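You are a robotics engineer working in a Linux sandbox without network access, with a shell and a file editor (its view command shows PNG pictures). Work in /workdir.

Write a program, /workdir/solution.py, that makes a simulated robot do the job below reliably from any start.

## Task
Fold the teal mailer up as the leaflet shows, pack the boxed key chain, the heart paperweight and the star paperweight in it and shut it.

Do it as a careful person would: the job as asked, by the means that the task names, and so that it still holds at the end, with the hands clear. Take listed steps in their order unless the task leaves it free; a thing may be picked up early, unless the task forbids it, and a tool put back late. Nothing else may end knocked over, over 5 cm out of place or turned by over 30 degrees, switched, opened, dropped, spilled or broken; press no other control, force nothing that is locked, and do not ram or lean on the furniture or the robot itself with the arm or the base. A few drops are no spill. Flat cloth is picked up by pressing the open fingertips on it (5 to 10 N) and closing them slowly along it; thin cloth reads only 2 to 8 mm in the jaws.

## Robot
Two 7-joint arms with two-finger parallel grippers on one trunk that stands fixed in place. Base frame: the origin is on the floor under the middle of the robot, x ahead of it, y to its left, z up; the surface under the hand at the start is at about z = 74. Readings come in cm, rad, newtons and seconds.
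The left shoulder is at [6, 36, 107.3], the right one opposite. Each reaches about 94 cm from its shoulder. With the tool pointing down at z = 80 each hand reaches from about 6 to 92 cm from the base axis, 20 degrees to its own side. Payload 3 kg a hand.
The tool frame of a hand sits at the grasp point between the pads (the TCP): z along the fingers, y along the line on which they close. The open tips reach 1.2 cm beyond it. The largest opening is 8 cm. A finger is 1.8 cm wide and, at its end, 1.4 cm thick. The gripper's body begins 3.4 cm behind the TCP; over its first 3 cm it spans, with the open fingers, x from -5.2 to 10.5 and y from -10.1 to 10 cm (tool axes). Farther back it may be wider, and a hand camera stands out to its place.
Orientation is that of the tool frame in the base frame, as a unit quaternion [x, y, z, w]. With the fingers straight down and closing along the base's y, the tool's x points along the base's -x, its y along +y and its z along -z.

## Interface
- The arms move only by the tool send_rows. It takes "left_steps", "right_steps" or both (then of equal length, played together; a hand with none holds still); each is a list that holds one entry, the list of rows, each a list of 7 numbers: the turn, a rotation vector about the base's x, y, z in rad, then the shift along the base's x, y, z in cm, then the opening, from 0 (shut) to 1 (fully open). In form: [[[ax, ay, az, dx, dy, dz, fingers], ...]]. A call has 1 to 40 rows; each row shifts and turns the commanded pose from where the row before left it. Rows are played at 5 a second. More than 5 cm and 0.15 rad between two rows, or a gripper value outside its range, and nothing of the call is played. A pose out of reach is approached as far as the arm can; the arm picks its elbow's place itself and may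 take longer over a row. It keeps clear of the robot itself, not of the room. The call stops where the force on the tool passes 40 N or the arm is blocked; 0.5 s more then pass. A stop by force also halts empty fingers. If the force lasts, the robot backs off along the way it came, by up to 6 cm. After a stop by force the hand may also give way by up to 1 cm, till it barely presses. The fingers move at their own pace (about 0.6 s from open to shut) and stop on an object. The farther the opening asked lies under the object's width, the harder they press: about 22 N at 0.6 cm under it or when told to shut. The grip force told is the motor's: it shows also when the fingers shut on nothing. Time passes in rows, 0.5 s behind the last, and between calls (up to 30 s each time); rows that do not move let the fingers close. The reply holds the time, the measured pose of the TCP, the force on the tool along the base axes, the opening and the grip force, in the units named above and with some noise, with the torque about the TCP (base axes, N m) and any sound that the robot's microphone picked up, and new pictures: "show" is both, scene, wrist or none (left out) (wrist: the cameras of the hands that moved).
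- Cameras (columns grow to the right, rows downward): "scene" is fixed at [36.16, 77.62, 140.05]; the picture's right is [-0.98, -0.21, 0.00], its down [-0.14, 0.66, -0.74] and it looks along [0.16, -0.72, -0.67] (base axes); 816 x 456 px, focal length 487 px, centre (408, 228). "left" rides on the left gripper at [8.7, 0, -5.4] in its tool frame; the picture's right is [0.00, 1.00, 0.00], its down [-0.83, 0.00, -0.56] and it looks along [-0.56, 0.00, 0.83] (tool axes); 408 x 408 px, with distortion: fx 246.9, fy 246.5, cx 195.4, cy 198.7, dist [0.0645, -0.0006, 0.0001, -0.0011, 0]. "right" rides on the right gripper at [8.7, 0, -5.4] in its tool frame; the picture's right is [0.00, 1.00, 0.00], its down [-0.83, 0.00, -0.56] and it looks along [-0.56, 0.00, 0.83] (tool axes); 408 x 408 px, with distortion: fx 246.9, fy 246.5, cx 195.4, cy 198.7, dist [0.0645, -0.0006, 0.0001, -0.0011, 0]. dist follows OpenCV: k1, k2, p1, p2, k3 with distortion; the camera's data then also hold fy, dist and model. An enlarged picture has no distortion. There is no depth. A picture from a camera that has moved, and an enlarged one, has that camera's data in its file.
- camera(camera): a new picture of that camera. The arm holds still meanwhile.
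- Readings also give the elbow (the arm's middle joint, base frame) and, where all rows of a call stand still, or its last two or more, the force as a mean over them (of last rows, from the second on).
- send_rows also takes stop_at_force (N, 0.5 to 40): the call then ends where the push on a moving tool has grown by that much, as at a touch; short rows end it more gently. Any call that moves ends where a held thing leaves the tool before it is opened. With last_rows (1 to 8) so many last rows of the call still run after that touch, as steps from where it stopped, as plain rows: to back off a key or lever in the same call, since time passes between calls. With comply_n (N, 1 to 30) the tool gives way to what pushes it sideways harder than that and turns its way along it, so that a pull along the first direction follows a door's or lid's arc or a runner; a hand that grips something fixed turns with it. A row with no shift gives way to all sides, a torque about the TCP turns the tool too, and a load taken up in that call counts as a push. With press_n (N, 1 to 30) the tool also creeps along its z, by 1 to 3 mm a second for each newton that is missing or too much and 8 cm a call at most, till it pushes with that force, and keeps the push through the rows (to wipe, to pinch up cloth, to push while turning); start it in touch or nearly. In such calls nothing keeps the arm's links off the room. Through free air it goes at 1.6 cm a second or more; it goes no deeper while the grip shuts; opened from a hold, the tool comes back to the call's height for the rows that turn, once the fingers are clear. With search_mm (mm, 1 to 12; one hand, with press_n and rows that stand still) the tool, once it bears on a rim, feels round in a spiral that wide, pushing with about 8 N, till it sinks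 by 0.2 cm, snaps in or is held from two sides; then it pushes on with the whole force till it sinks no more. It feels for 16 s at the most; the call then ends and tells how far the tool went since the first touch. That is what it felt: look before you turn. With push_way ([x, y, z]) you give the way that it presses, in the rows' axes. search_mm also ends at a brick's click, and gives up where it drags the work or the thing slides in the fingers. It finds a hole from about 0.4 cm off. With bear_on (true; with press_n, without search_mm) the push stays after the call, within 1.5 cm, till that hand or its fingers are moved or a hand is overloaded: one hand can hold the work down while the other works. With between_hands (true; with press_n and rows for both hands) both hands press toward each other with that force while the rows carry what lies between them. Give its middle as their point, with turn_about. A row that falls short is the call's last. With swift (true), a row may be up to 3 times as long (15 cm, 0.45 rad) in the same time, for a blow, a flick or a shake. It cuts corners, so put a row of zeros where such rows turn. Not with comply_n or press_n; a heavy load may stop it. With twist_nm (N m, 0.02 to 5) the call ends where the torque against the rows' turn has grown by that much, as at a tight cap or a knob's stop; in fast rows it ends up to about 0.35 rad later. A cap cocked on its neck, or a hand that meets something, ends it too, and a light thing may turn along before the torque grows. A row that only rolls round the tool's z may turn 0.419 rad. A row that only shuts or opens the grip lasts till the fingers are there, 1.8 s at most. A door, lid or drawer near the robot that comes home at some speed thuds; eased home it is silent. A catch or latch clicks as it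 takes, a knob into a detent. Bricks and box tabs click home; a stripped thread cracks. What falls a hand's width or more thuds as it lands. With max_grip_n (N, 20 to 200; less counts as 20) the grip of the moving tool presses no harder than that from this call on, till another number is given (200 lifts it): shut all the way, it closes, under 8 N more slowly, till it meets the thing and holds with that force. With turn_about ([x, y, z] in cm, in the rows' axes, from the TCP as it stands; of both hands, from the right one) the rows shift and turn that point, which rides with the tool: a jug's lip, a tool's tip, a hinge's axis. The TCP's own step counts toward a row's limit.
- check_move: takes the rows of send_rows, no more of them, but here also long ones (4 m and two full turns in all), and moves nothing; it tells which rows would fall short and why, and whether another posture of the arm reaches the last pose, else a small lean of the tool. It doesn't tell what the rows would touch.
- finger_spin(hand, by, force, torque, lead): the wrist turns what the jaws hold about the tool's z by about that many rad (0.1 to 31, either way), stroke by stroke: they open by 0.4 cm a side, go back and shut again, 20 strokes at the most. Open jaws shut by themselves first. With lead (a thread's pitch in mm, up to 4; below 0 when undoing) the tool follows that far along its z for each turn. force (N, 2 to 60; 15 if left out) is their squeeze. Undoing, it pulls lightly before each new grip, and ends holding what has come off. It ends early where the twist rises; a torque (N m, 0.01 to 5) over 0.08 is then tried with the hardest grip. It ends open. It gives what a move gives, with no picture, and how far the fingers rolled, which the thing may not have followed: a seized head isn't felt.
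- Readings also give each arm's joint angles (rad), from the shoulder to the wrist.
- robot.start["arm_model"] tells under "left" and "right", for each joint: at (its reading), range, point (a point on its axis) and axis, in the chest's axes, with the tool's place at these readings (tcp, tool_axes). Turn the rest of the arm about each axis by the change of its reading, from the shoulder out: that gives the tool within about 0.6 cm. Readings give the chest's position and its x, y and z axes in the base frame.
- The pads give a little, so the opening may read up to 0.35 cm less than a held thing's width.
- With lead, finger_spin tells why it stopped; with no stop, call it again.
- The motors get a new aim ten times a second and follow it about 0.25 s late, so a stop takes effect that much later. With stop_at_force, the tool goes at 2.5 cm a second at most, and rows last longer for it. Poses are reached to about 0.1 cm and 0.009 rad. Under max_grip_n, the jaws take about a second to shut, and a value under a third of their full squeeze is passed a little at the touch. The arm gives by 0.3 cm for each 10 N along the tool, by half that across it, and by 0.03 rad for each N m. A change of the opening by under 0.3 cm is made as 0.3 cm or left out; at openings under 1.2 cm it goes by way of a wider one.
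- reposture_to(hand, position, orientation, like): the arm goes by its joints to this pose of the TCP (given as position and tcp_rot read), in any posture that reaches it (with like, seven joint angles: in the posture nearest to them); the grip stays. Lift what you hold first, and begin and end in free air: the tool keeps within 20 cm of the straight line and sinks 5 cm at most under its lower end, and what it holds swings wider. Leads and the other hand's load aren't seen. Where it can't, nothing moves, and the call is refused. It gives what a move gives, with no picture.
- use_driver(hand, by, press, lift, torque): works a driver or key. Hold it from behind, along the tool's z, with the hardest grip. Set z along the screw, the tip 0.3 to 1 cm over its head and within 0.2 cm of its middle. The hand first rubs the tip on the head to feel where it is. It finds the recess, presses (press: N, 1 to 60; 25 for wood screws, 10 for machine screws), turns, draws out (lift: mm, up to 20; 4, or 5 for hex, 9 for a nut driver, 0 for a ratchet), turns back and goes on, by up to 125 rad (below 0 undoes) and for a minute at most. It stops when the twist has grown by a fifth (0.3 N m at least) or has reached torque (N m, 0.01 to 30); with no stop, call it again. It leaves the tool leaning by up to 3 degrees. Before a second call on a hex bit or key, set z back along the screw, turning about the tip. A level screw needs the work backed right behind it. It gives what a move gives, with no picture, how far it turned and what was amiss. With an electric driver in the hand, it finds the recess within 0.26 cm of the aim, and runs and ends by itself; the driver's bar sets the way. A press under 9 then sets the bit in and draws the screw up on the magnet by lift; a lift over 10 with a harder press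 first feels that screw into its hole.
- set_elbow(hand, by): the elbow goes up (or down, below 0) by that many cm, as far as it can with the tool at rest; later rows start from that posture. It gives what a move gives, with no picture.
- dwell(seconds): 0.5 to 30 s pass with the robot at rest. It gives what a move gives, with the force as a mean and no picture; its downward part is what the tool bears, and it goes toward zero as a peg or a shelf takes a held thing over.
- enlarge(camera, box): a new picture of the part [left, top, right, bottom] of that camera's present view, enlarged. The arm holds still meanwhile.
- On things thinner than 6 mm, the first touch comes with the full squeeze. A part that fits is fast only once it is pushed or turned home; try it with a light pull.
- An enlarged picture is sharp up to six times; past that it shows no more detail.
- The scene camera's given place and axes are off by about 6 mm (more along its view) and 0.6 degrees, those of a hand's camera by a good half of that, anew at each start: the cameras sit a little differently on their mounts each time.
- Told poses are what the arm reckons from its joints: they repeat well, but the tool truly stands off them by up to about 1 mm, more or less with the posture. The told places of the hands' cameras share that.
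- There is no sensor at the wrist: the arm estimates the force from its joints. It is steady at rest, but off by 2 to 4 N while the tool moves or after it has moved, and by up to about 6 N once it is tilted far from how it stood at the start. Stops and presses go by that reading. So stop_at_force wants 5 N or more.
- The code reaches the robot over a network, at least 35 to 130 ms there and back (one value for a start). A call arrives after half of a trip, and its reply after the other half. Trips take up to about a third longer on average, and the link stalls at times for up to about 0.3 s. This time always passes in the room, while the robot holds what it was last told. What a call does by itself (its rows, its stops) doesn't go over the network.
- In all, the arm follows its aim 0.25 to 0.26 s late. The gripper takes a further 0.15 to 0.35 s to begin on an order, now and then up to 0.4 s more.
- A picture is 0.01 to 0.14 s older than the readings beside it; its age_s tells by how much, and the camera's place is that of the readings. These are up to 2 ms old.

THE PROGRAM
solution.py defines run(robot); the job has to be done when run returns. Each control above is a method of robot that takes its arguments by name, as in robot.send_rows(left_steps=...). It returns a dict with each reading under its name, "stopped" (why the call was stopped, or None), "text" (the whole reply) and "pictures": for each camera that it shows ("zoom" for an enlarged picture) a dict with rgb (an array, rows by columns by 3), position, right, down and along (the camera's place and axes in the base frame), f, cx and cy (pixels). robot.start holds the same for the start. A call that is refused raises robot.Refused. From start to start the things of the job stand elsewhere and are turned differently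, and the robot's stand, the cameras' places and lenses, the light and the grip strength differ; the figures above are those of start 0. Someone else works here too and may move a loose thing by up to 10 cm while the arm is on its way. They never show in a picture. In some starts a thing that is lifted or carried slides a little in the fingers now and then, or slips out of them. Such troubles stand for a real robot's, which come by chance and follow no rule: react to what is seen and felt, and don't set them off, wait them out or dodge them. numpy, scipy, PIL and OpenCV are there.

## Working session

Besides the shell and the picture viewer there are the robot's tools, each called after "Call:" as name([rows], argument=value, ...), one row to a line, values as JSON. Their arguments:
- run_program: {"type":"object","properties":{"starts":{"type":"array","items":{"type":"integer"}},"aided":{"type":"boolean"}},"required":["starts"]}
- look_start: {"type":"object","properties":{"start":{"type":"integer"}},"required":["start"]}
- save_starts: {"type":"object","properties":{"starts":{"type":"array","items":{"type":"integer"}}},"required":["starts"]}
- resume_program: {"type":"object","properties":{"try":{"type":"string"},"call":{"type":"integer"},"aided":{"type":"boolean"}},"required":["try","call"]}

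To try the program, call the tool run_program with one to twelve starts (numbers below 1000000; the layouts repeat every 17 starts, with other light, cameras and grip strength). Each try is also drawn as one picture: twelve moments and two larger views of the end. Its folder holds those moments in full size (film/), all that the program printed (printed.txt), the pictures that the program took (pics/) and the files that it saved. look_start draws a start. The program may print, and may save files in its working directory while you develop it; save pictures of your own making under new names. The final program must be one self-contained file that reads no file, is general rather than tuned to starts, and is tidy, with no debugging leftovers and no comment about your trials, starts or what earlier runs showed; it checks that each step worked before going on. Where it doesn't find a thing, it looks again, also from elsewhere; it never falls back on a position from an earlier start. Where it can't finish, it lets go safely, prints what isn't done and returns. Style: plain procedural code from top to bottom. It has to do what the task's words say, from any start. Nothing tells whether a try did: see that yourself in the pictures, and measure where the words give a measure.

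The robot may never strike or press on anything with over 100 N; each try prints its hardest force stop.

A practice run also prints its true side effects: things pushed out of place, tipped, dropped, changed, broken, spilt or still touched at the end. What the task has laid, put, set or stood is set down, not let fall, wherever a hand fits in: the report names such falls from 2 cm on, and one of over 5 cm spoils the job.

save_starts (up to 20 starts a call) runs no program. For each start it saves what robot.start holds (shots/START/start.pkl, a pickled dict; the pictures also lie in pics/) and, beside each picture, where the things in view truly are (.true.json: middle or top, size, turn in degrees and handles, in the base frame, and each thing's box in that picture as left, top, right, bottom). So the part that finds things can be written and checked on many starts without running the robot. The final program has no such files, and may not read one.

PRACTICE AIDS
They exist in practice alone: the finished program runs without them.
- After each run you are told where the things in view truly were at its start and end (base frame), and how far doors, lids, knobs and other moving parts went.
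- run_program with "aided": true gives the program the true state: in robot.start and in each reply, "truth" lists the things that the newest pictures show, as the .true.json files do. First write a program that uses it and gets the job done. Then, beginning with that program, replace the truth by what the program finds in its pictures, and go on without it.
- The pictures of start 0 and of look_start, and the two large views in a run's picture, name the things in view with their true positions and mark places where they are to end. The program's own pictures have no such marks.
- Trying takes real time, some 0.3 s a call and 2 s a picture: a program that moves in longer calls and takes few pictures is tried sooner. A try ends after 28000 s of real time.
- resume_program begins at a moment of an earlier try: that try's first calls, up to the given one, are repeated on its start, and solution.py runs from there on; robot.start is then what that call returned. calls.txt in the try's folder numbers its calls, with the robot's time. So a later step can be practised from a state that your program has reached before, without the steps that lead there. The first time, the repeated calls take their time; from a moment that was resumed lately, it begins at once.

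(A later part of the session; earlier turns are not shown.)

View /workdir/tmp/a.png

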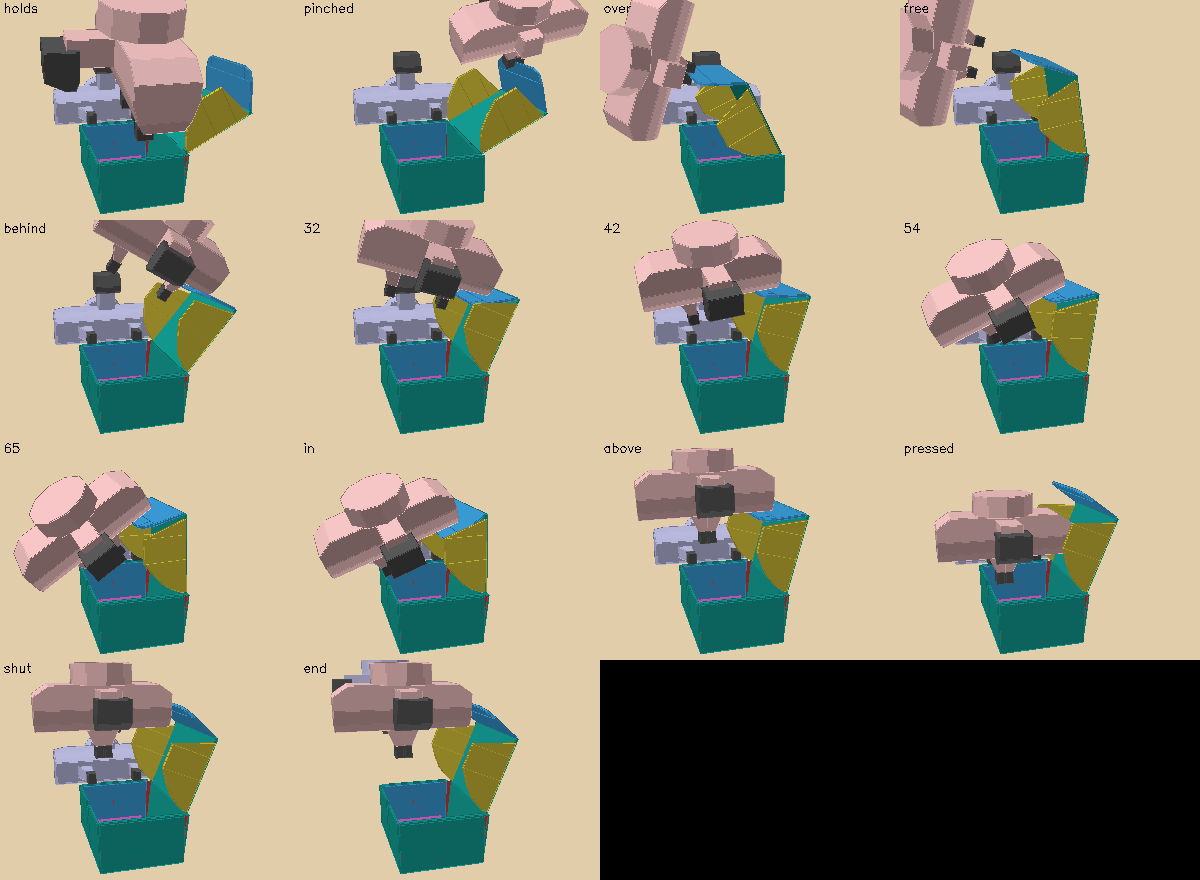

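```bash
cd /workdir; ls; ls dev; wc -l dev/*.py
```

```text
dev
pics
runs
shots
solution.py
start0
tmp
core.py
e1.py
e10.py
e11.py
e12.py
e13.py
e14.py
e15.py
e16.py
e17.py
e2.py
e3.py
e4.py
e5.py
e6.py
e7.py
e8.py
e9.py
fold.py
k1.py
layouts.py
lib.py
lid.py
m1.py
m2.py
m3.py
m4.py
m5.py
mk.sh
o2.py
ortho.py
sheet.py
sides.py
sim.py
t1.py
t2.py
t3.py
t4.py
t5.py
t6.py
t7.py
t8.py
t9.py
ts.py
  167 dev/core.py
   22 dev/e1.py
   34 dev/e10.py
   38 dev/e11.py
   34 dev/e12.py
   18 dev/e13.py
   30 dev/e14.py
   19 dev/e15.py
   10 dev/e16.py
   10 dev/e17.py
   31 dev/e2.py
   28 dev/e3.py
   35 dev/e4.py
   34 dev/e5.py
   33 dev/e6.py
   25 dev/e7.py
   29 dev/e8.py
   27 dev/e9.py
  129 dev/fold.py
   13 dev/k1.py
   24 dev/layouts.py
  173 dev/lib.py
   92 dev/lid.py
   42 dev/m1.py
   14 dev/m2.py
   16 dev/m3.py
    9 dev/m4.py
   14 dev/m5.py
   12 dev/o2.py
   16 dev/ortho.py
   18 dev/sheet.py
   91 dev/sides.py
  219 dev/sim.py
    6 dev/t1.py
   24 dev/t2.py
   17 dev/t3.py
    4 dev/t4.py
    5 dev/t5.py
    5 dev/t6.py
    6 dev/t7.py
    2 dev/t8.py
    7 dev/t9.py
    9 dev/ts.py
 1591 total
```

```bash
cd /workdir/dev; cat core.py fold.py
```

```text
from types import SimpleNamespace

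import cv2
import numpy as np
from scipy.spatial.transform import Rotation

HAND = {-1: 'left', 1: 'right'}
X, Y, Z = np.eye(3)
TABLE = 74.0
HALF = 0.145

job = SimpleNamespace()


class Failed(Exception):
    """A step did not work and cannot be made good."""


def unit(v):
    return np.asarray(v, float) / np.linalg.norm(v)


def sin(degrees):
    return np.sin(np.radians(degrees))


def cos(degrees):
    return np.cos(np.radians(degrees))


def turn(axis, degrees):
    return Rotation.from_rotvec(unit(axis) * np.radians(degrees)).as_matrix()


def tool(along, camera):
    """Tool axes with the fingers pointing along one way and the camera on the given side."""
    z = unit(along)
    x = unit(camera - z * (z @ camera))
    return np.column_stack([x, np.cross(z, x), z])


def vec(*parts):
    return np.array(parts, float)


def note(reply):
    job.calls = getattr(job, 'calls', 0) + 1
    job.reading.update(reply)
    if remarks(reply): print('   ', remarks(reply))
    return reply


def remarks(reply):
    return ' / '.join(l[:300] for l in reply.get('text', '').split('\n') if l and 'joints allow' not in l and not l.startswith(('left_', 'right_', 'time_s', 'chest', 'taken', 'truth', 'stops so far')))


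def measured(side):
    name = HAND[side]
    return vec(*job.reading[name + '_position']), Rotation.from_quat(job.reading[name + '_tcp_rot']).as_matrix()


def width(side):
    return job.reading[HAND[side] + '_grip_width']


def aim_of(side):
    """The commanded pose of a hand in the mailer's frame."""
    place, axes, _ = job.aim[side]
    return job.axes.T @ (place - job.origin), job.axes.T @ axes


def step(side, place=None, axes=None, opening=None, pace=4.0, rows=1):
    """One leg of a hand's way, given in the mailer's frame; pace is in cm a row."""
    return [{side: (None if place is None else job.origin + job.axes @ place,
                    None if axes is None else job.axes @ axes, opening, pace, rows)}]


def both(first, second):
    """Two ways played at the same time, leg by leg."""
    count = max(len(first), len(second))
    return [{**a, **b} for a, b in zip(first + [{}] * count, second + [{}] * count)][:count]


def move(legs):
    """Play the legs; tells whether they all ran without a stop."""
    sides = {side for leg in legs for side in leg}
    rows = {side: [] for side in sides}
    for leg in legs:
        change, count = {}, 1
        for side in sides:
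            place, axes, opening = job.aim[side]
            to_place, to_axes, to_opening, pace, least = leg.get(side, (None, None, None, 1, 1))
            job.aim[side] = (place if to_place is None else to_place, axes if to_axes is None else to_axes,
                             opening if to_opening is None else to_opening)
            spin, shift = Rotation.from_matrix(job.aim[side][1] @ axes.T).as_rotvec(), job.aim[side][0] - place
            change[side] = np.concatenate([spin, shift])
            count = max(count, least, int(np.ceil(max(np.linalg.norm(shift) / pace, np.linalg.norm(spin) / 0.145) - 1e-6)))
        for side in sides:
            rows[side] += [[*map(float, change[side] / count), float(np.clip(job.aim[side][2] / 8, 0, 1))]] * count
    total = len(rows[side])
    size = int(np.ceil(total / np.ceil(total / 40)))
    for first in range(0, total, size):
        reply = note(job.robot.send_rows(**{HAND[side] + '_steps': [rows[side][first:first + size]] for side in sides}))
        watch()
        if reply['stopped']:
            print('stopped:', reply['stopped'])
            for side in HAND:
                job.aim[side] = (*measured(side), job.aim[side][2])
            tell('STOP'); raise Failed('stop')
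    for side in sides:
        if np.linalg.norm(measured(side)[0] - job.aim[side][0]) > 1.7:
            print('the', HAND[side], 'hand fell short', aim_of(side)[0].round(1), (job.axes.T @ (measured(side)[0] - job.origin)).round(1), [job.reading[h + '_joint angles'] for h in HAND.values()])
            job.aim[side] = (*measured(side), job.aim[side][2])
            tell('SHORT'); raise Failed('short')
    return True


def begin(robot):
    job.robot, job.reading, job.truth = robot, dict(robot.start), {}
    job.aim = {side: (*measured(side), 0 if width(side) < 1.2 and job.reading[HAND[side] + '_gripper_force'] > 15 else width(side)) for side in HAND}
    if robot.start['time_s'] > 5 and type(robot).__module__ != 'sim':
        for side in HAND:
            place, axes, opening = job.aim[side]
            force = vec(*job.reading[HAND[side] + '_ft_force'])
            if np.linalg.norm(force) > 5:
                job.aim[side] = (place - axes @ (axes.T @ force * (0.02, 0.02, 0.033)), axes, opening)
    watch()


def watch():
    for t in job.reading.pop('truth', None) or []:
        job.truth[t['name'].replace('teal mailer ', '')] = t


def locate():
    for c in ('scene', 'left', 'right'):
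        if 'teal mailer' not in job.truth:
            note(job.robot.camera(camera=c)); watch()
    m = job.truth['teal mailer']
    job.origin, job.axes = vec(*m['centre'][:2], TABLE), turn(Z, m['yaw'])


def relocate():
    m = job.truth['teal mailer']
    job.origin = job.origin + job.axes @ X * (job.axes.T @ (vec(*m['centre']) - job.origin))[0]


SHORT = {'front wall': 'F', 'back wall': 'B', 'lid': 'lid', 'tuck flap': 'tuck', 'front ear': 'fe', 'back ear': 'be', 'lid wing': 'w', 'outer wall': 'o', 'wall top': 't', 'inner wall': 'i'}


def tell(tag, cams=('scene',), **view):
    sim = type(job.robot).__module__ == 'sim'
    if not sim:
        for c in cams:
            note(job.robot.camera(camera=c)); watch()
    m = job.truth['teal mailer']
    d = job.axes.T @ (vec(*m['centre']) - job.origin)
    yaw = (m['yaw'] - np.degrees(np.arctan2(job.axes[1, 0], job.axes[0, 0])) + 180) % 360 - 180
    name = lambda n: SHORT.get(n) or n[0] + SHORT[n.split(' ', 1)[1]]
    now = {name(n): t['now'] for n, t in job.truth.items() if 'now' in t}
    old = getattr(job, 'told', {})
    ch = {n: a for n, a in now.items() if abs(a - old.get(n, 0)) > 1.5}
    job.told = {**old, **ch}
    F = ' '.join('%s %s w%.2f' % (HAND[s][0].upper(), ','.join('%.0f' % f for f in job.axes.T @ job.reading[HAND[s] + '_ft_force']), width(s)) for s in HAND)
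    print('#%d' % getattr(job, 'calls', 0), '%3.0f %s: d %.1f,%.1f,%.1f %.0f/%d |' % (job.reading['time_s'], tag, *d, yaw, m['tilt']), ' '.join('%s%.0f' % x for x in ch.items()), '|', F, job.robot.report() if sim else '')
    if sim and getattr(job.robot, 'film', False):
        job.robot.snap(tag, **{**job.robot.view, **view})


def lid_frame(wall, lid):
    """Origin on the lid's crease and the lid's axes: across it, along it and its inner normal."""
    return vec(0, 6.15 + 7.29 * cos(wall), HALF + 7.29 * sin(wall)), turn(X, wall + lid)


def wing_pose(side, wall, lid, wing, reach=5.9, camera=None):
    """The pinch on a wing's tip."""
    origin, axes = lid_frame(wall, lid)
    out = axes @ vec(side * cos(wing), 0, sin(wing))
    return origin + axes @ vec(side * 8.68, 7.2, 0) + out * reach, tool(-out, axes[:, 1] * (camera or job.camera))


def between(keys, count):
    """Evenly spaced values from key to key."""
    keys = np.array(keys, float)
    return [a + (b - a) * k / count for a, b in zip(keys, keys[1:]) for k in range(1, count + 1)]


def prise_wing(side):
    """Squeeze the wing against a fingertip that stands on the lid, and tilt the hand: the crease takes a set."""
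    out, hinge = side * X, vec(side * 8.68, 20.6, HALF)
    gap, axis = 5.77, np.cross(side * X, Z)
    axes = turn(axis, -1.6) @ tool(-Z, Y * job.camera)
    touch = hinge + out * (6.17 - gap / 2) + Z * 1.185
    pressed = touch - Z * 0.65
    move(step(side, touch + Z * 3, axes, gap + 1.4) + step(side, touch + Z * 0.7, pace=1.5) + step(side, touch, pace=0.25, rows=4))
    move(step(side, opening=gap, rows=2))
    move(step(side, pressed, pace=0.3))
    move(step(side, opening=gap - 0.42, rows=2))
    pivot = pressed - turn(axis, -1.6) @ (out * (width(side) / 2 + 1.4) + Z * 1.2)
    legs = []
    for angle in np.linspace(0, 35, 13)[1:]:
        tilt = turn(axis, angle)
        place = pivot + tilt @ (pressed - pivot) - Z * 0.15 * min(1, angle / 10)
        legs += step(side, place, tilt @ axes)
    move(legs + step(side, rows=3) + step(side, place + Z * 0.85, pace=0.3))
    move(step(side, opening=gap + 1.5, rows=3) + step(side, place + Z * 5, pace=1.5))


def hook_wing(side, angle):
    """Slip a finger under the raised wing and pinch it."""
    out = side * X
    edge = vec(side * 8.68, 20.6, 0) + 6.37 * (out * cos(angle) + Z * sin(angle))
    place, axes = wing_pose(side, 0, 0, 57, 6.07)
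    along, under = -axes[:, 2], out * sin(57) - Z * cos(57)
    depth = min(1.5, (edge[2] - 0.2 - 1.4 * cos(57)) / sin(57))
    ready = edge + along * (1.2 - depth) - under * 1.35
    move(step(side, ready + out * 3 + Z * 4, axes, 3) + step(side, ready + out * 1.5, pace=1.5) + step(side, ready, pace=0.8, rows=3))
    move(step(side, ready - under * 0.6, opening=0, rows=4) + step(side, place, pace=0.7) + step(side, *wing_pose(side, 0, 0, 65, 6.07)))


def drag(side, origin, yaw):
    """Turn the blank about its middle until the lid points away from the robot."""
    place, axes = aim_of(side)
    middle, start = job.origin + job.axes @ (9 * Y), np.degrees(np.arctan2(job.axes[1, 0], job.axes[0, 0]))
    goal = origin + turn(Z, yaw) @ (9 * Y)
    legs = []
    for part in np.linspace(0, 1, 3 + int(abs(yaw - start) / 6))[1:]:
        job.axes = turn(Z, start + (yaw - start) * part)
        job.origin = middle + (goal - middle) * part - job.axes @ (9 * Y)
        legs += step(side, place, axes, pace=2.5)
    move(legs)


def wall_pinch(side, angle, reach):
    out = vec(0, -cos(angle), sin(angle))
    return vec(side * 2.8, -6.15, HALF) + out * reach, tool(-out + side * X * 0.25 * (angle - 52) / 70, -side * X)


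def crease_front(side):
    """The hand on the wing lifts the blank, so that the other one can take the front wall and fold it."""
    other = -side
    place, axes = aim_of(side)
    lifted = step(side, place + Z * 3.4, turn(X, -5) @ axes, pace=1)
    _, down = wall_pinch(side, 52, 0)
    along, under = vec(0, -cos(52), sin(52)), vec(0, -sin(52), -cos(52))
    ready = vec(side * 2.8, -13.5, 3.6) - along - under * 1.9
    move(both(lifted, step(other, ready - Y * 3.5 + Z * 5, down, 4)))
    move(step(other, ready - Y * 3, pace=2) + step(other, ready, pace=1) + step(side, place, axes, pace=1)); tell('lowered')
    move(step(other, ready - under * 0.5 + Y * 0.7, opening=0, rows=4) + step(other, *wall_pinch(side, 52, 6.5), pace=0.7)); tell('pinched')
    legs = []
    for angle, in between([[52], [122]], 8):
        legs += step(other, *wall_pinch(side, angle, 6.5))
    move(legs); tell('122')

    def press(angle, lean, opening=3):
        axes = turn(X, -lean) @ tool(-Z + side * X * 0.25, -side * X)
        edge = vec(side * 2.8, -6.15, HALF) + turn(X, -angle) @ vec(0, -5.5, -HALF)
        return step(other, edge + turn(X, -lean) @ vec(0, opening / 2, 1.38), axes, opening, pace=1)

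    move(press(122, 32) + step(other, rows=2) + sum((press(*key) for key in between([(122, 32), (140, 0)], 5)), [])); tell('140')
    for angle in (146, 152, 157, 162, 166):
        move(press(angle, 0)); tell('%d' % angle)
    move(step(other, rows=30)); tell('held')
    move(sum((press(*key) for key in between([(166, 0), (88, 0)], 8)), []) + step(other, vec(0, -5, 12))); tell('released')


def fold_back(side):
    """Raise the back wall by the wing and bend it well over, so that it stays up."""
    def way(*keys):
        poses = [wing_pose(side, *key, 6.07) for key in between(keys, 5)]
        return sum((step(side, place - Z * 0.1, axes, pace=1.8) for place, axes in poses), [])

    move(way((0, 0, 65), (35, 0, 50), (75, -3, 30), (95, -40, 30), (115, -72, 30), (138, -100, 30)) + step(side, rows=15)); tell('138')
    move(way((138, -100, 30), (110, -76, 30), (80, -45, 33))); tell('80')
    place, axes = aim_of(side)
    move(step(side, opening=4, rows=3) + step(side, place - axes[:, 2] * 5)); tell('free')


def front_grip(side, wall=87):
    return vec(side * 6.4, -6.15 - 6.3 * cos(wall), 6.5), turn(X, 90 - wall) @ turn(Y, side * 26) @ tool(-Z, side * X)


def hold_front(side, wall):
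    """Pinch the front wall near its end and press the box on the table."""
    place, axes = front_grip(side, wall)
    move(step(side, place + vec(side * 2, 0, 6), axes, 5) + step(side, place, pace=2) + step(side, opening=0, rows=4)
         + step(side, place - Z * 0.45, pace=0.25))


def release_front(side):
    place, axes = front_grip(side)
    move(step(side, place, pace=0.25) + step(side, opening=3, rows=4) + step(side, place + vec(side * 1.5, 0, 6)))


def hover(side):
    return step(side, vec(side * 18, -3, 17), turn(Y, side * 15) @ tool(-Z, -Y))
```

```bash
cd /workdir/dev; cat sides.py lid.py m1.py ts.py t3.py
```

```text
def ear_pusher(side, end, angle, wall, axes, height, reach=3.9):
    """Shut fingers against the outer face of an ear; end is -1 for the front one."""
    up, inward = vec(0, end * cos(wall), sin(wall)), vec(0, -end * sin(wall), cos(wall))
    out, normal = side * X * cos(angle) + inward * sin(angle), side * X * sin(angle) - inward * cos(angle)
    thickness = np.abs(normal @ axes) @ (0.9, 1.5, 0)
    return vec(side * 9.5, end * 6.15, HALF) + up * height + out * reach + normal * (HALF + thickness), axes


def fold_front_ear(side):
    axes = turn(Y, side * 12) @ tool(-Z, -Y)
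    place, _ = ear_pusher(side, -1, -62, 90, axes, 5.3)
    move(step(side, place + vec(side * 6, -2, 5), axes, 0) + step(side, place + vec(0, -1.5, 0), pace=2)); tell('ear ready')
    legs = []
    for angle, in between([[-62], [162]], 12):
        legs += step(side, *ear_pusher(side, -1, angle, 90, axes, 5.3), pace=2)
    move(legs + step(side, rows=12)); tell('ear in')
    legs = []
    for angle, in between([[162], [85]], 4):
        legs += step(side, *ear_pusher(side, -1, angle, 90, axes, 5.3), pace=2)
    move(legs + step(side, vec(side * 16, -1, 10))); tell('ear free')


def back_hand(side, x, y, opening, pace=1.5, z=3.8):
    """From the side, jaws across the back wall; (x, y) is where the front finger's pad is."""
    return step(side, vec(side * x, y + opening / 2 + 0.3, z), turn(X, -2.5) @ turn(Y, side * 60) @ tool(-Z, -side * X), opening, pace)


def fold_back_ear(side, opening):
    """Push the ear round with the front finger and squeeze it against the back wall."""
    move(back_hand(side, 22, 10.5, 0, 4, 9) + back_hand(side, 19, 10.5, 0, 3) + back_hand(side, 15.2, 10.5, 0)); tell('ear ready')
    move(back_hand(side, 15.2, 7, 0) + back_hand(side, 14, 4, 0)); tell('ear 40')
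    move(back_hand(side, 12.4, 2.8, 6.5, 0.5) + step(side, rows=2) + back_hand(side, 9.5, 2.8, 6.5, 1)); tell('ear 100')
    move(back_hand(side, 7.9, 3.6, 5.5, 1)); tell('ear 130')
    move(back_hand(side, 7.9, 6.0 - opening * 0.8, opening, 0.4) + step(side, rows=10)); tell('ear squeezed')


def release_back(side):
    move(back_hand(side, 7.9, 4, 4, 0.5) + back_hand(side, 12.5, 3, 6, 2) + back_hand(side, 19, 3, 6, 4, 8)); tell('ear free')


def side_hand(side, x, z, lean, offset, y=-0.5):
    """Jaws along the box's length, leaning outward; (x, z) is where the fingertips' line is, offset cm outward of their middle."""
    axes = turn(Y, side * lean) @ tool(-Z, -Y)
    return vec(side * x, y, z) - axes[:, 2] * 1.2 - turn(Y, side * lean) @ X * side * offset, axes


def raise_side(side, end):
    """The other hand, on the front (-1) or back (1) wall, tips the box, so that a finger gets under the side's end and can swing it up."""
    other = -side
    place, axes = aim_of(other)

    def tipped(angle):
        edge, tilt = vec(0, -end * 6.3, 0), turn(X, end * angle)
        return step(other, edge + tilt @ (place + Z * 0.5 - edge), tilt @ axes, pace=1.2)

    def under(angle, lean, y=-0.5):
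        return side_hand(side, 9.82 + 14.9 * cos(angle) - 2.2 * sin(lean), HALF + 14.9 * sin(angle) - 2.2 * cos(lean), lean, 3.25, y)

    ready, lean = under(11, 30, end * 2.7)
    move(step(side, ready + vec(side * 3.5, 0, 6), lean, 6.5))
    move(both(tipped(0) + tipped(12) + tipped(24), step(side, ready + side * X * 3, pace=2))); tell('lifted')
    move(step(side, ready + side * X * 0.4, pace=1)); tell('under')
    move(step(side, *under(18, 30, end * 2.7), pace=0.6) + both(step(side, *under(22, 30, end * 3)), tipped(12)) + tipped(0) + step(other, place, pace=0.25)); tell('down')
    legs = []
    for key in between([(22, 30, end * 3), (55, 28, -0.5), (95, 0, -0.5)], 6):
        legs += step(side, *under(*key), pace=2.5)
    move(legs + step(side, rows=8)); tell('upright')
    legs = []
    for key in between([(95, 0), (45, 15)], 4):
        legs += step(side, *under(*key))
    place, axes = under(45, 15)
    move(legs + step(side, place + Z * 4) + step(side, place + vec(side * 9, 0, 4), opening=3.3)); tell('let go')


def roll_side(side):
    """Bend the inner wall over with the inner finger while the outer finger backs the outer wall; then squeeze."""
    def bend(x, z, lean):
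        return step(side, *side_hand(side, x, z, lean, -3.05), pace=1.2)

    def straddle(z, opening):
        return step(side, *side_hand(side, 9.97, z, 0, max(opening, 0.94) / 2), opening, pace=0.3, rows=3)

    move(bend(21, 9.5, 15) + bend(14, 11.5, 15) + bend(9.5, 11.8, 15)); tell('90')
    move(bend(7.3, 11.3, 17) + bend(6.5, 9.8, 20) + bend(6.5, 7.9, 20)); tell('180')
    move(bend(5.5, 7.6, 20) + bend(5.3, 5.8, 8)); tell('240')
    move(bend(5.3, 3.6, 0)); tell('down')
    move(straddle(3.4, 2) + straddle(3.4, 0.9) + step(side, rows=3)); tell('w 0.9')
    move(straddle(2.3, 0.9)); tell('pressed')
    move(straddle(2.6, 0.9) + step(side, opening=2.5, rows=4) + step(side, vec(side * 9.5, -0.5, 12), pace=2)); tell('off')


def fold_wing(side, start):
    """Break the wing's crease with a pinch, then squeeze the wing almost flat on the lid, so that it stays square."""
    wall, lid = 88, -48
    origin, axes = lid_frame(wall, lid)

    def pinch(angle, reach=5.7, opening=None):
        out = axes @ vec(side * cos(angle), 0, sin(angle))
        back = out * cos(30) + axes[:, 1] * sin(30)
        return step(side, origin + axes @ vec(side * 8.68, 7.2, 0) + out * 5.7 + back * (reach - 5.7), tool(-back, -axes[:, 1]), opening, pace=2.5)

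    def straddle(x, height, opening, pace=1.2):
        back = side * X * cos(12) + axes[:, 1] * sin(12)
        return step(side, origin + axes @ vec(side * x, 7.4, height - opening / 2) + back * 1.2, tool(-back, -axes[:, 1]), opening, pace)

    move(pinch(start + 35, 13, 6) + pinch(start, 11) + pinch(start) + pinch(start, opening=0) + step(side, rows=4)); tell('wing pinched')
    move(sum((pinch(*key) for key in between([[start], [90]], 8)), []) + step(side, rows=6)); tell('wing 98')
    move(sum((pinch(*key) for key in between([[90], [55]], 3)), []) + pinch(55, opening=3) + step(side, rows=3) + pinch(48, 10)); tell('wing free')
    move(straddle(17, 4.5, 6.5, 3) + straddle(14.5, 3.2, 6.5) + straddle(8, 3.2, 6.5)); tell('wing 100')
    move(straddle(6.5, 3.2, 4, 0.5) + straddle(5.1, 2.4, 2.7, 0.6) + straddle(5.1, 1.15, 1.3, 0.3) + step(side, rows=15)); tell('wing squeezed')
    move(straddle(5.5, 3, 4, 0.5) + straddle(9.5, 3.5, 6) + straddle(15, 4.5, 6, 3)); tell('wing done')


def on_tuck(lid, tuck, reach):
    """A point of the tuck's middle line, the way along the tuck and its outer normal."""
    origin, axes = lid_frame(88, lid)
    along, outer = (turn(X, 88 + lid + tuck) @ way for way in (Y, -Z))
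    return origin + axes[:, 1] * 11.96 + along * reach, along, outer


def tuck_hand(side, lid, tuck, opening=0, reach=5.8, shift=0, off=0):
    """The pinch on the tuck's edge; shift and off move and turn the hand toward the tuck's inner side."""
    place, along, outer = on_tuck(lid, tuck, reach)
    back = turn(X, off) @ along * cos(32) + side * X * sin(32)
    return step(side, place - side * X - turn(X, off) @ outer * shift, tool(-back, -side * X), opening, pace=2)


def tuck_way(side, keys):
    return sum((tuck_hand(side, *key) for key in between(keys, 5)), [])


def crease_tuck(side):
    """Pinch the tuck's edge and bend it over; the lid is left leaning back."""
    move(tuck_hand(side, -42, 0, 8, 14, 0, 35) + tuck_hand(side, -47, 0, 8, 9.5, 0, 28) + tuck_hand(side, -50, 0, 8, 5.8, 0, 28)); tell('tuck ready')
    move(tuck_hand(side, -40, 0, 8, 5.6, 3.8, 15) + tuck_hand(side, -38, 0, 0, 5.6, 0, 8) + step(side, rows=4)); tell('tuck pinched')
    move(tuck_way(side, [(-38, 8), (-50, 60), (-80, 122)]) + step(side, rows=12)); tell('tuck bent')
    move(tuck_way(side, [(-80, 122), (-55, 68)]) + step(side, opening=3, rows=4) + tuck_hand(side, -52, 66, 3, 12)); tell('tuck free')


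def bring_lid_over(side):
    move(tuck_hand(side, -53, 65, 8, 13) + tuck_hand(side, -53, 65, 8) + step(side, opening=0, rows=5)); tell('pinched')
    move(tuck_way(side, [(-53, 65), (0, 40), (42, 30)]) + step(side, rows=8)); tell('over')
    move(tuck_way(side, [(42, 30), (28, 48)]) + step(side, opening=3.5, rows=4) + tuck_hand(side, 26, 50, 3.5, 10.5)); tell('free')


def pack(name, x, y, z, size):
    t = job.truth[name]
    place, yaw = job.axes.T @ (vec(*t['centre'][:2], TABLE) - job.origin), t['yaw'] - np.degrees(np.arctan2(job.axes[1, 0], job.axes[0, 0]))
    axes = turn(Z, (yaw + 90) % 180 - 90) @ tool(-Z, -Y)
    move(step(1, place + Z * 9, axes, 7.5) + step(1, place + Z * 3, pace=2) + step(1, place + Z * 1.8, pace=0.7) + step(1, opening=0, rows=4)); tell('gripped')
    axes = turn(Y, -np.sign(x) * 12) @ tool(-Z, -Y)
    move(step(1, place + Z * 12) + step(1, vec(x, y, 12), axes) + step(1, vec(x, y, z + 1), pace=2) + step(1, vec(x, y, z), pace=0.5)); tell('in')
    move(step(1, opening=width(1) + 1.2, rows=4) + step(1, vec(x, y, 12), pace=2)); tell('packed')
    print((job.axes.T @ (vec(*job.truth[name]['centre']) - job.origin)).round(1))


def hold_side(side):
    """Lay the open fingers on the side wall's top, clear of the lid's way."""
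    axes = turn(Y, side * 85) @ tool(-Z, -side * X)
    place = vec(side * 10.5, 0, 8.62)
    move(step(side, place + vec(side * 8, 0, 5), axes, 7) + step(side, place + Z * 0.6, pace=2) + step(side, place - Z * 0.3, pace=0.2))


def shut(side):
    """Straddle the corner of lid and tuck, bend the tuck in and lead its edge behind the front wall; then press the lid home."""
    def straddle(lid, tuck, on_lid, reach, lift=0):
        place, _, outer = on_tuck(lid, tuck, reach)
        front = place + outer * HALF
        place, _, outer = on_tuck(lid, 0, -on_lid)
        back = place + outer * HALF
        body = np.cross(X, unit(back - front)) * cos(20) + side * X * sin(20)
        return step(side, (front + back) / 2 + body * (1.2 + lift), tool(-body, side * X), np.linalg.norm(back - front), pace=1.5)

    move(step(side, aim_of(side)[0] + vec(0, 0, 7)) + straddle(12, 70, 2, 7, 6) + straddle(12, 70, 2, 7)[:0] + straddle(12, 62, 2, 6.6, 0.5)); tell('behind')
    for keys in ([(12, 62, 2, 6.6), (32, 55, 2, 5.5)], [(32, 55, 2, 5.5), (42, 90, 2.5, 4)], [(42, 90, 2.5, 4), (54, 114, 3, 3.4)], [(54, 114, 3, 3.4), (65, 118, 3, 3.2)]):
        move(sum((straddle(*key) for key in between(keys, 4)), [])); tell('%d' % keys[1][0])
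    move(straddle(72, 96, 3, 2.2)); tell('in')
    place, axes = aim_of(side)
    move(step(side, place + vec(0, -1, 4), pace=1.5) + step(side, vec(0, -3, 15), tool(-Z, side * X), 0)); tell('above')
    move(step(side, vec(0, -3.6, 9.2), pace=0.8) + step(side, vec(0, -3.6, 8.5), pace=0.2) + step(side, rows=20)); tell('pressed')
    move(step(side, vec(0, -3.6, 16), pace=1.5)); tell('shut')


def stage1(s):
    move(step(s, vec(-12, 20, 12), tool(-Z, -Y))); tell('over')
    for k in range(2):
        locate(); prise_wing(s); tell('prise', ('scene', 'left'))
    locate(); hook_wing(s, job.truth['left lid wing']['now']); tell('hook'); locate()
    drag(s, vec(48, 10, 74), -90); tell('drag'); locate()


def stage2(s):
    crease_front(s); hold_front(-s, 87); tell('holds'); fold_back(s); relocate()
    move(hover(s))
    fold_front_ear(s); fold_back_ear(s, 0); move(back_hand(s, 7.9, 6, 0, .2, 3.4)); release_front(-s); tell('front free'); move(hover(-s))
    fold_back_ear(-s, 0); move(back_hand(-s, 7.9, 6, 0, .2, 3.3)); release_back(s); move(back_hand(-s, 7.9, 6, 0, .2, 3.1)); relocate()
    raise_side(s, 1); roll_side(s)


def stage3(s):
    move(hover(s)); hold_front(s, 88.5); tell('holds'); release_back(-s); move(hover(-s)); relocate()
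    fold_front_ear(-s); raise_side(-s, -1); roll_side(-s)


def stage4(s):
    move(hover(-s)); fold_wing(-s, 8)


def stage5(s):
    move(hover(-s)); hold_front(-s, 88.5); release_front(s); move(hover(s)); fold_wing(s, 33)


def stage6(s):
    crease_tuck(s)


def stage7(s):
    move(hover(s)); release_front(-s); move(hover(-s)); locate()
    pack('boxed key chain', -3.4, 0, 3.4, 5.2); pack('heart paperweight', 3.5, -2.3, 3.4, 4.6); pack('star paperweight', 3.5, 2.6, 3.8, 4.6)


def stage8(s):
    move(hover(-s)); locate(); hold_side(s); tell('holds'); bring_lid_over(-s); shut(-s); move(step(s, aim_of(s)[0] + vec(s * 1, 0, 3)) + hover(s)); tell('end')
from t3 import *
a,b=int(sys.argv[1]),int(sys.argv[2])
g=prog('core','fold','sides','lid','m1'); globals().update(g)
if a==1: r=new(start=16,pose=(48,10,-90),spots=[(44,-34,0),(53,-34,0),(44,-43,0)]); begin(r); locate(); job.camera=-1
else: r=resume(g,'s%d'%(a-1))
if len(sys.argv)>3: r.view=eval(sys.argv[3])
try:
    for k in range(a,b+1): r.frames=[]; g['stage%d'%k](-1); keep(r,g,'s%d'%k)
finally: r.sheet(cols=4)
import sys,time,pickle; sys.path.insert(0,'/workdir/dev')
import sim,numpy as np
def prog(*files):
    g={}; exec(compile(''.join(open(f'/workdir/dev/{f}.py').read() for f in files),'prog','exec'),g); return g
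def keep(r,g,name):
    j=g['job']; pickle.dump((r.args,r.save(),{k:v for k,v in vars(j).items() if k!='robot'}),open(f'/workdir/tmp/{name}.pkl','wb'))
def resume(g,name,**kw):
    args,z,d=pickle.load(open(f'/workdir/tmp/{name}.pkl','rb')); r=new(**{**args,**kw}); r.load(z); vars(g['job']).update(d,robot=r); return r
def new(**kw):
    r=sim.Robot(**kw); r.args=kw; r.film=True; r.view={}; return r
if __name__=='__main__':
    g=prog('core','fold'); globals().update(g); r=new(start=16); begin(r); locate(); job.camera=-1; s=-1
    move(step(s,vec(-12,20,12),tool(-Z,-Y)))
    for k in range(2): locate(); prise_wing(s); tell('prise')
    locate(); hook_wing(s,job.truth['left lid wing']['now']); tell('hook'); locate()
    drag(s,vec(48,17,74),-90); tell('drag'); locate(); keep(r,g,'dragged'); r.frames=[]
    fold_front(s); fold_back(s); keep(r,g,'walls'); r.sheet(cols=4)
```

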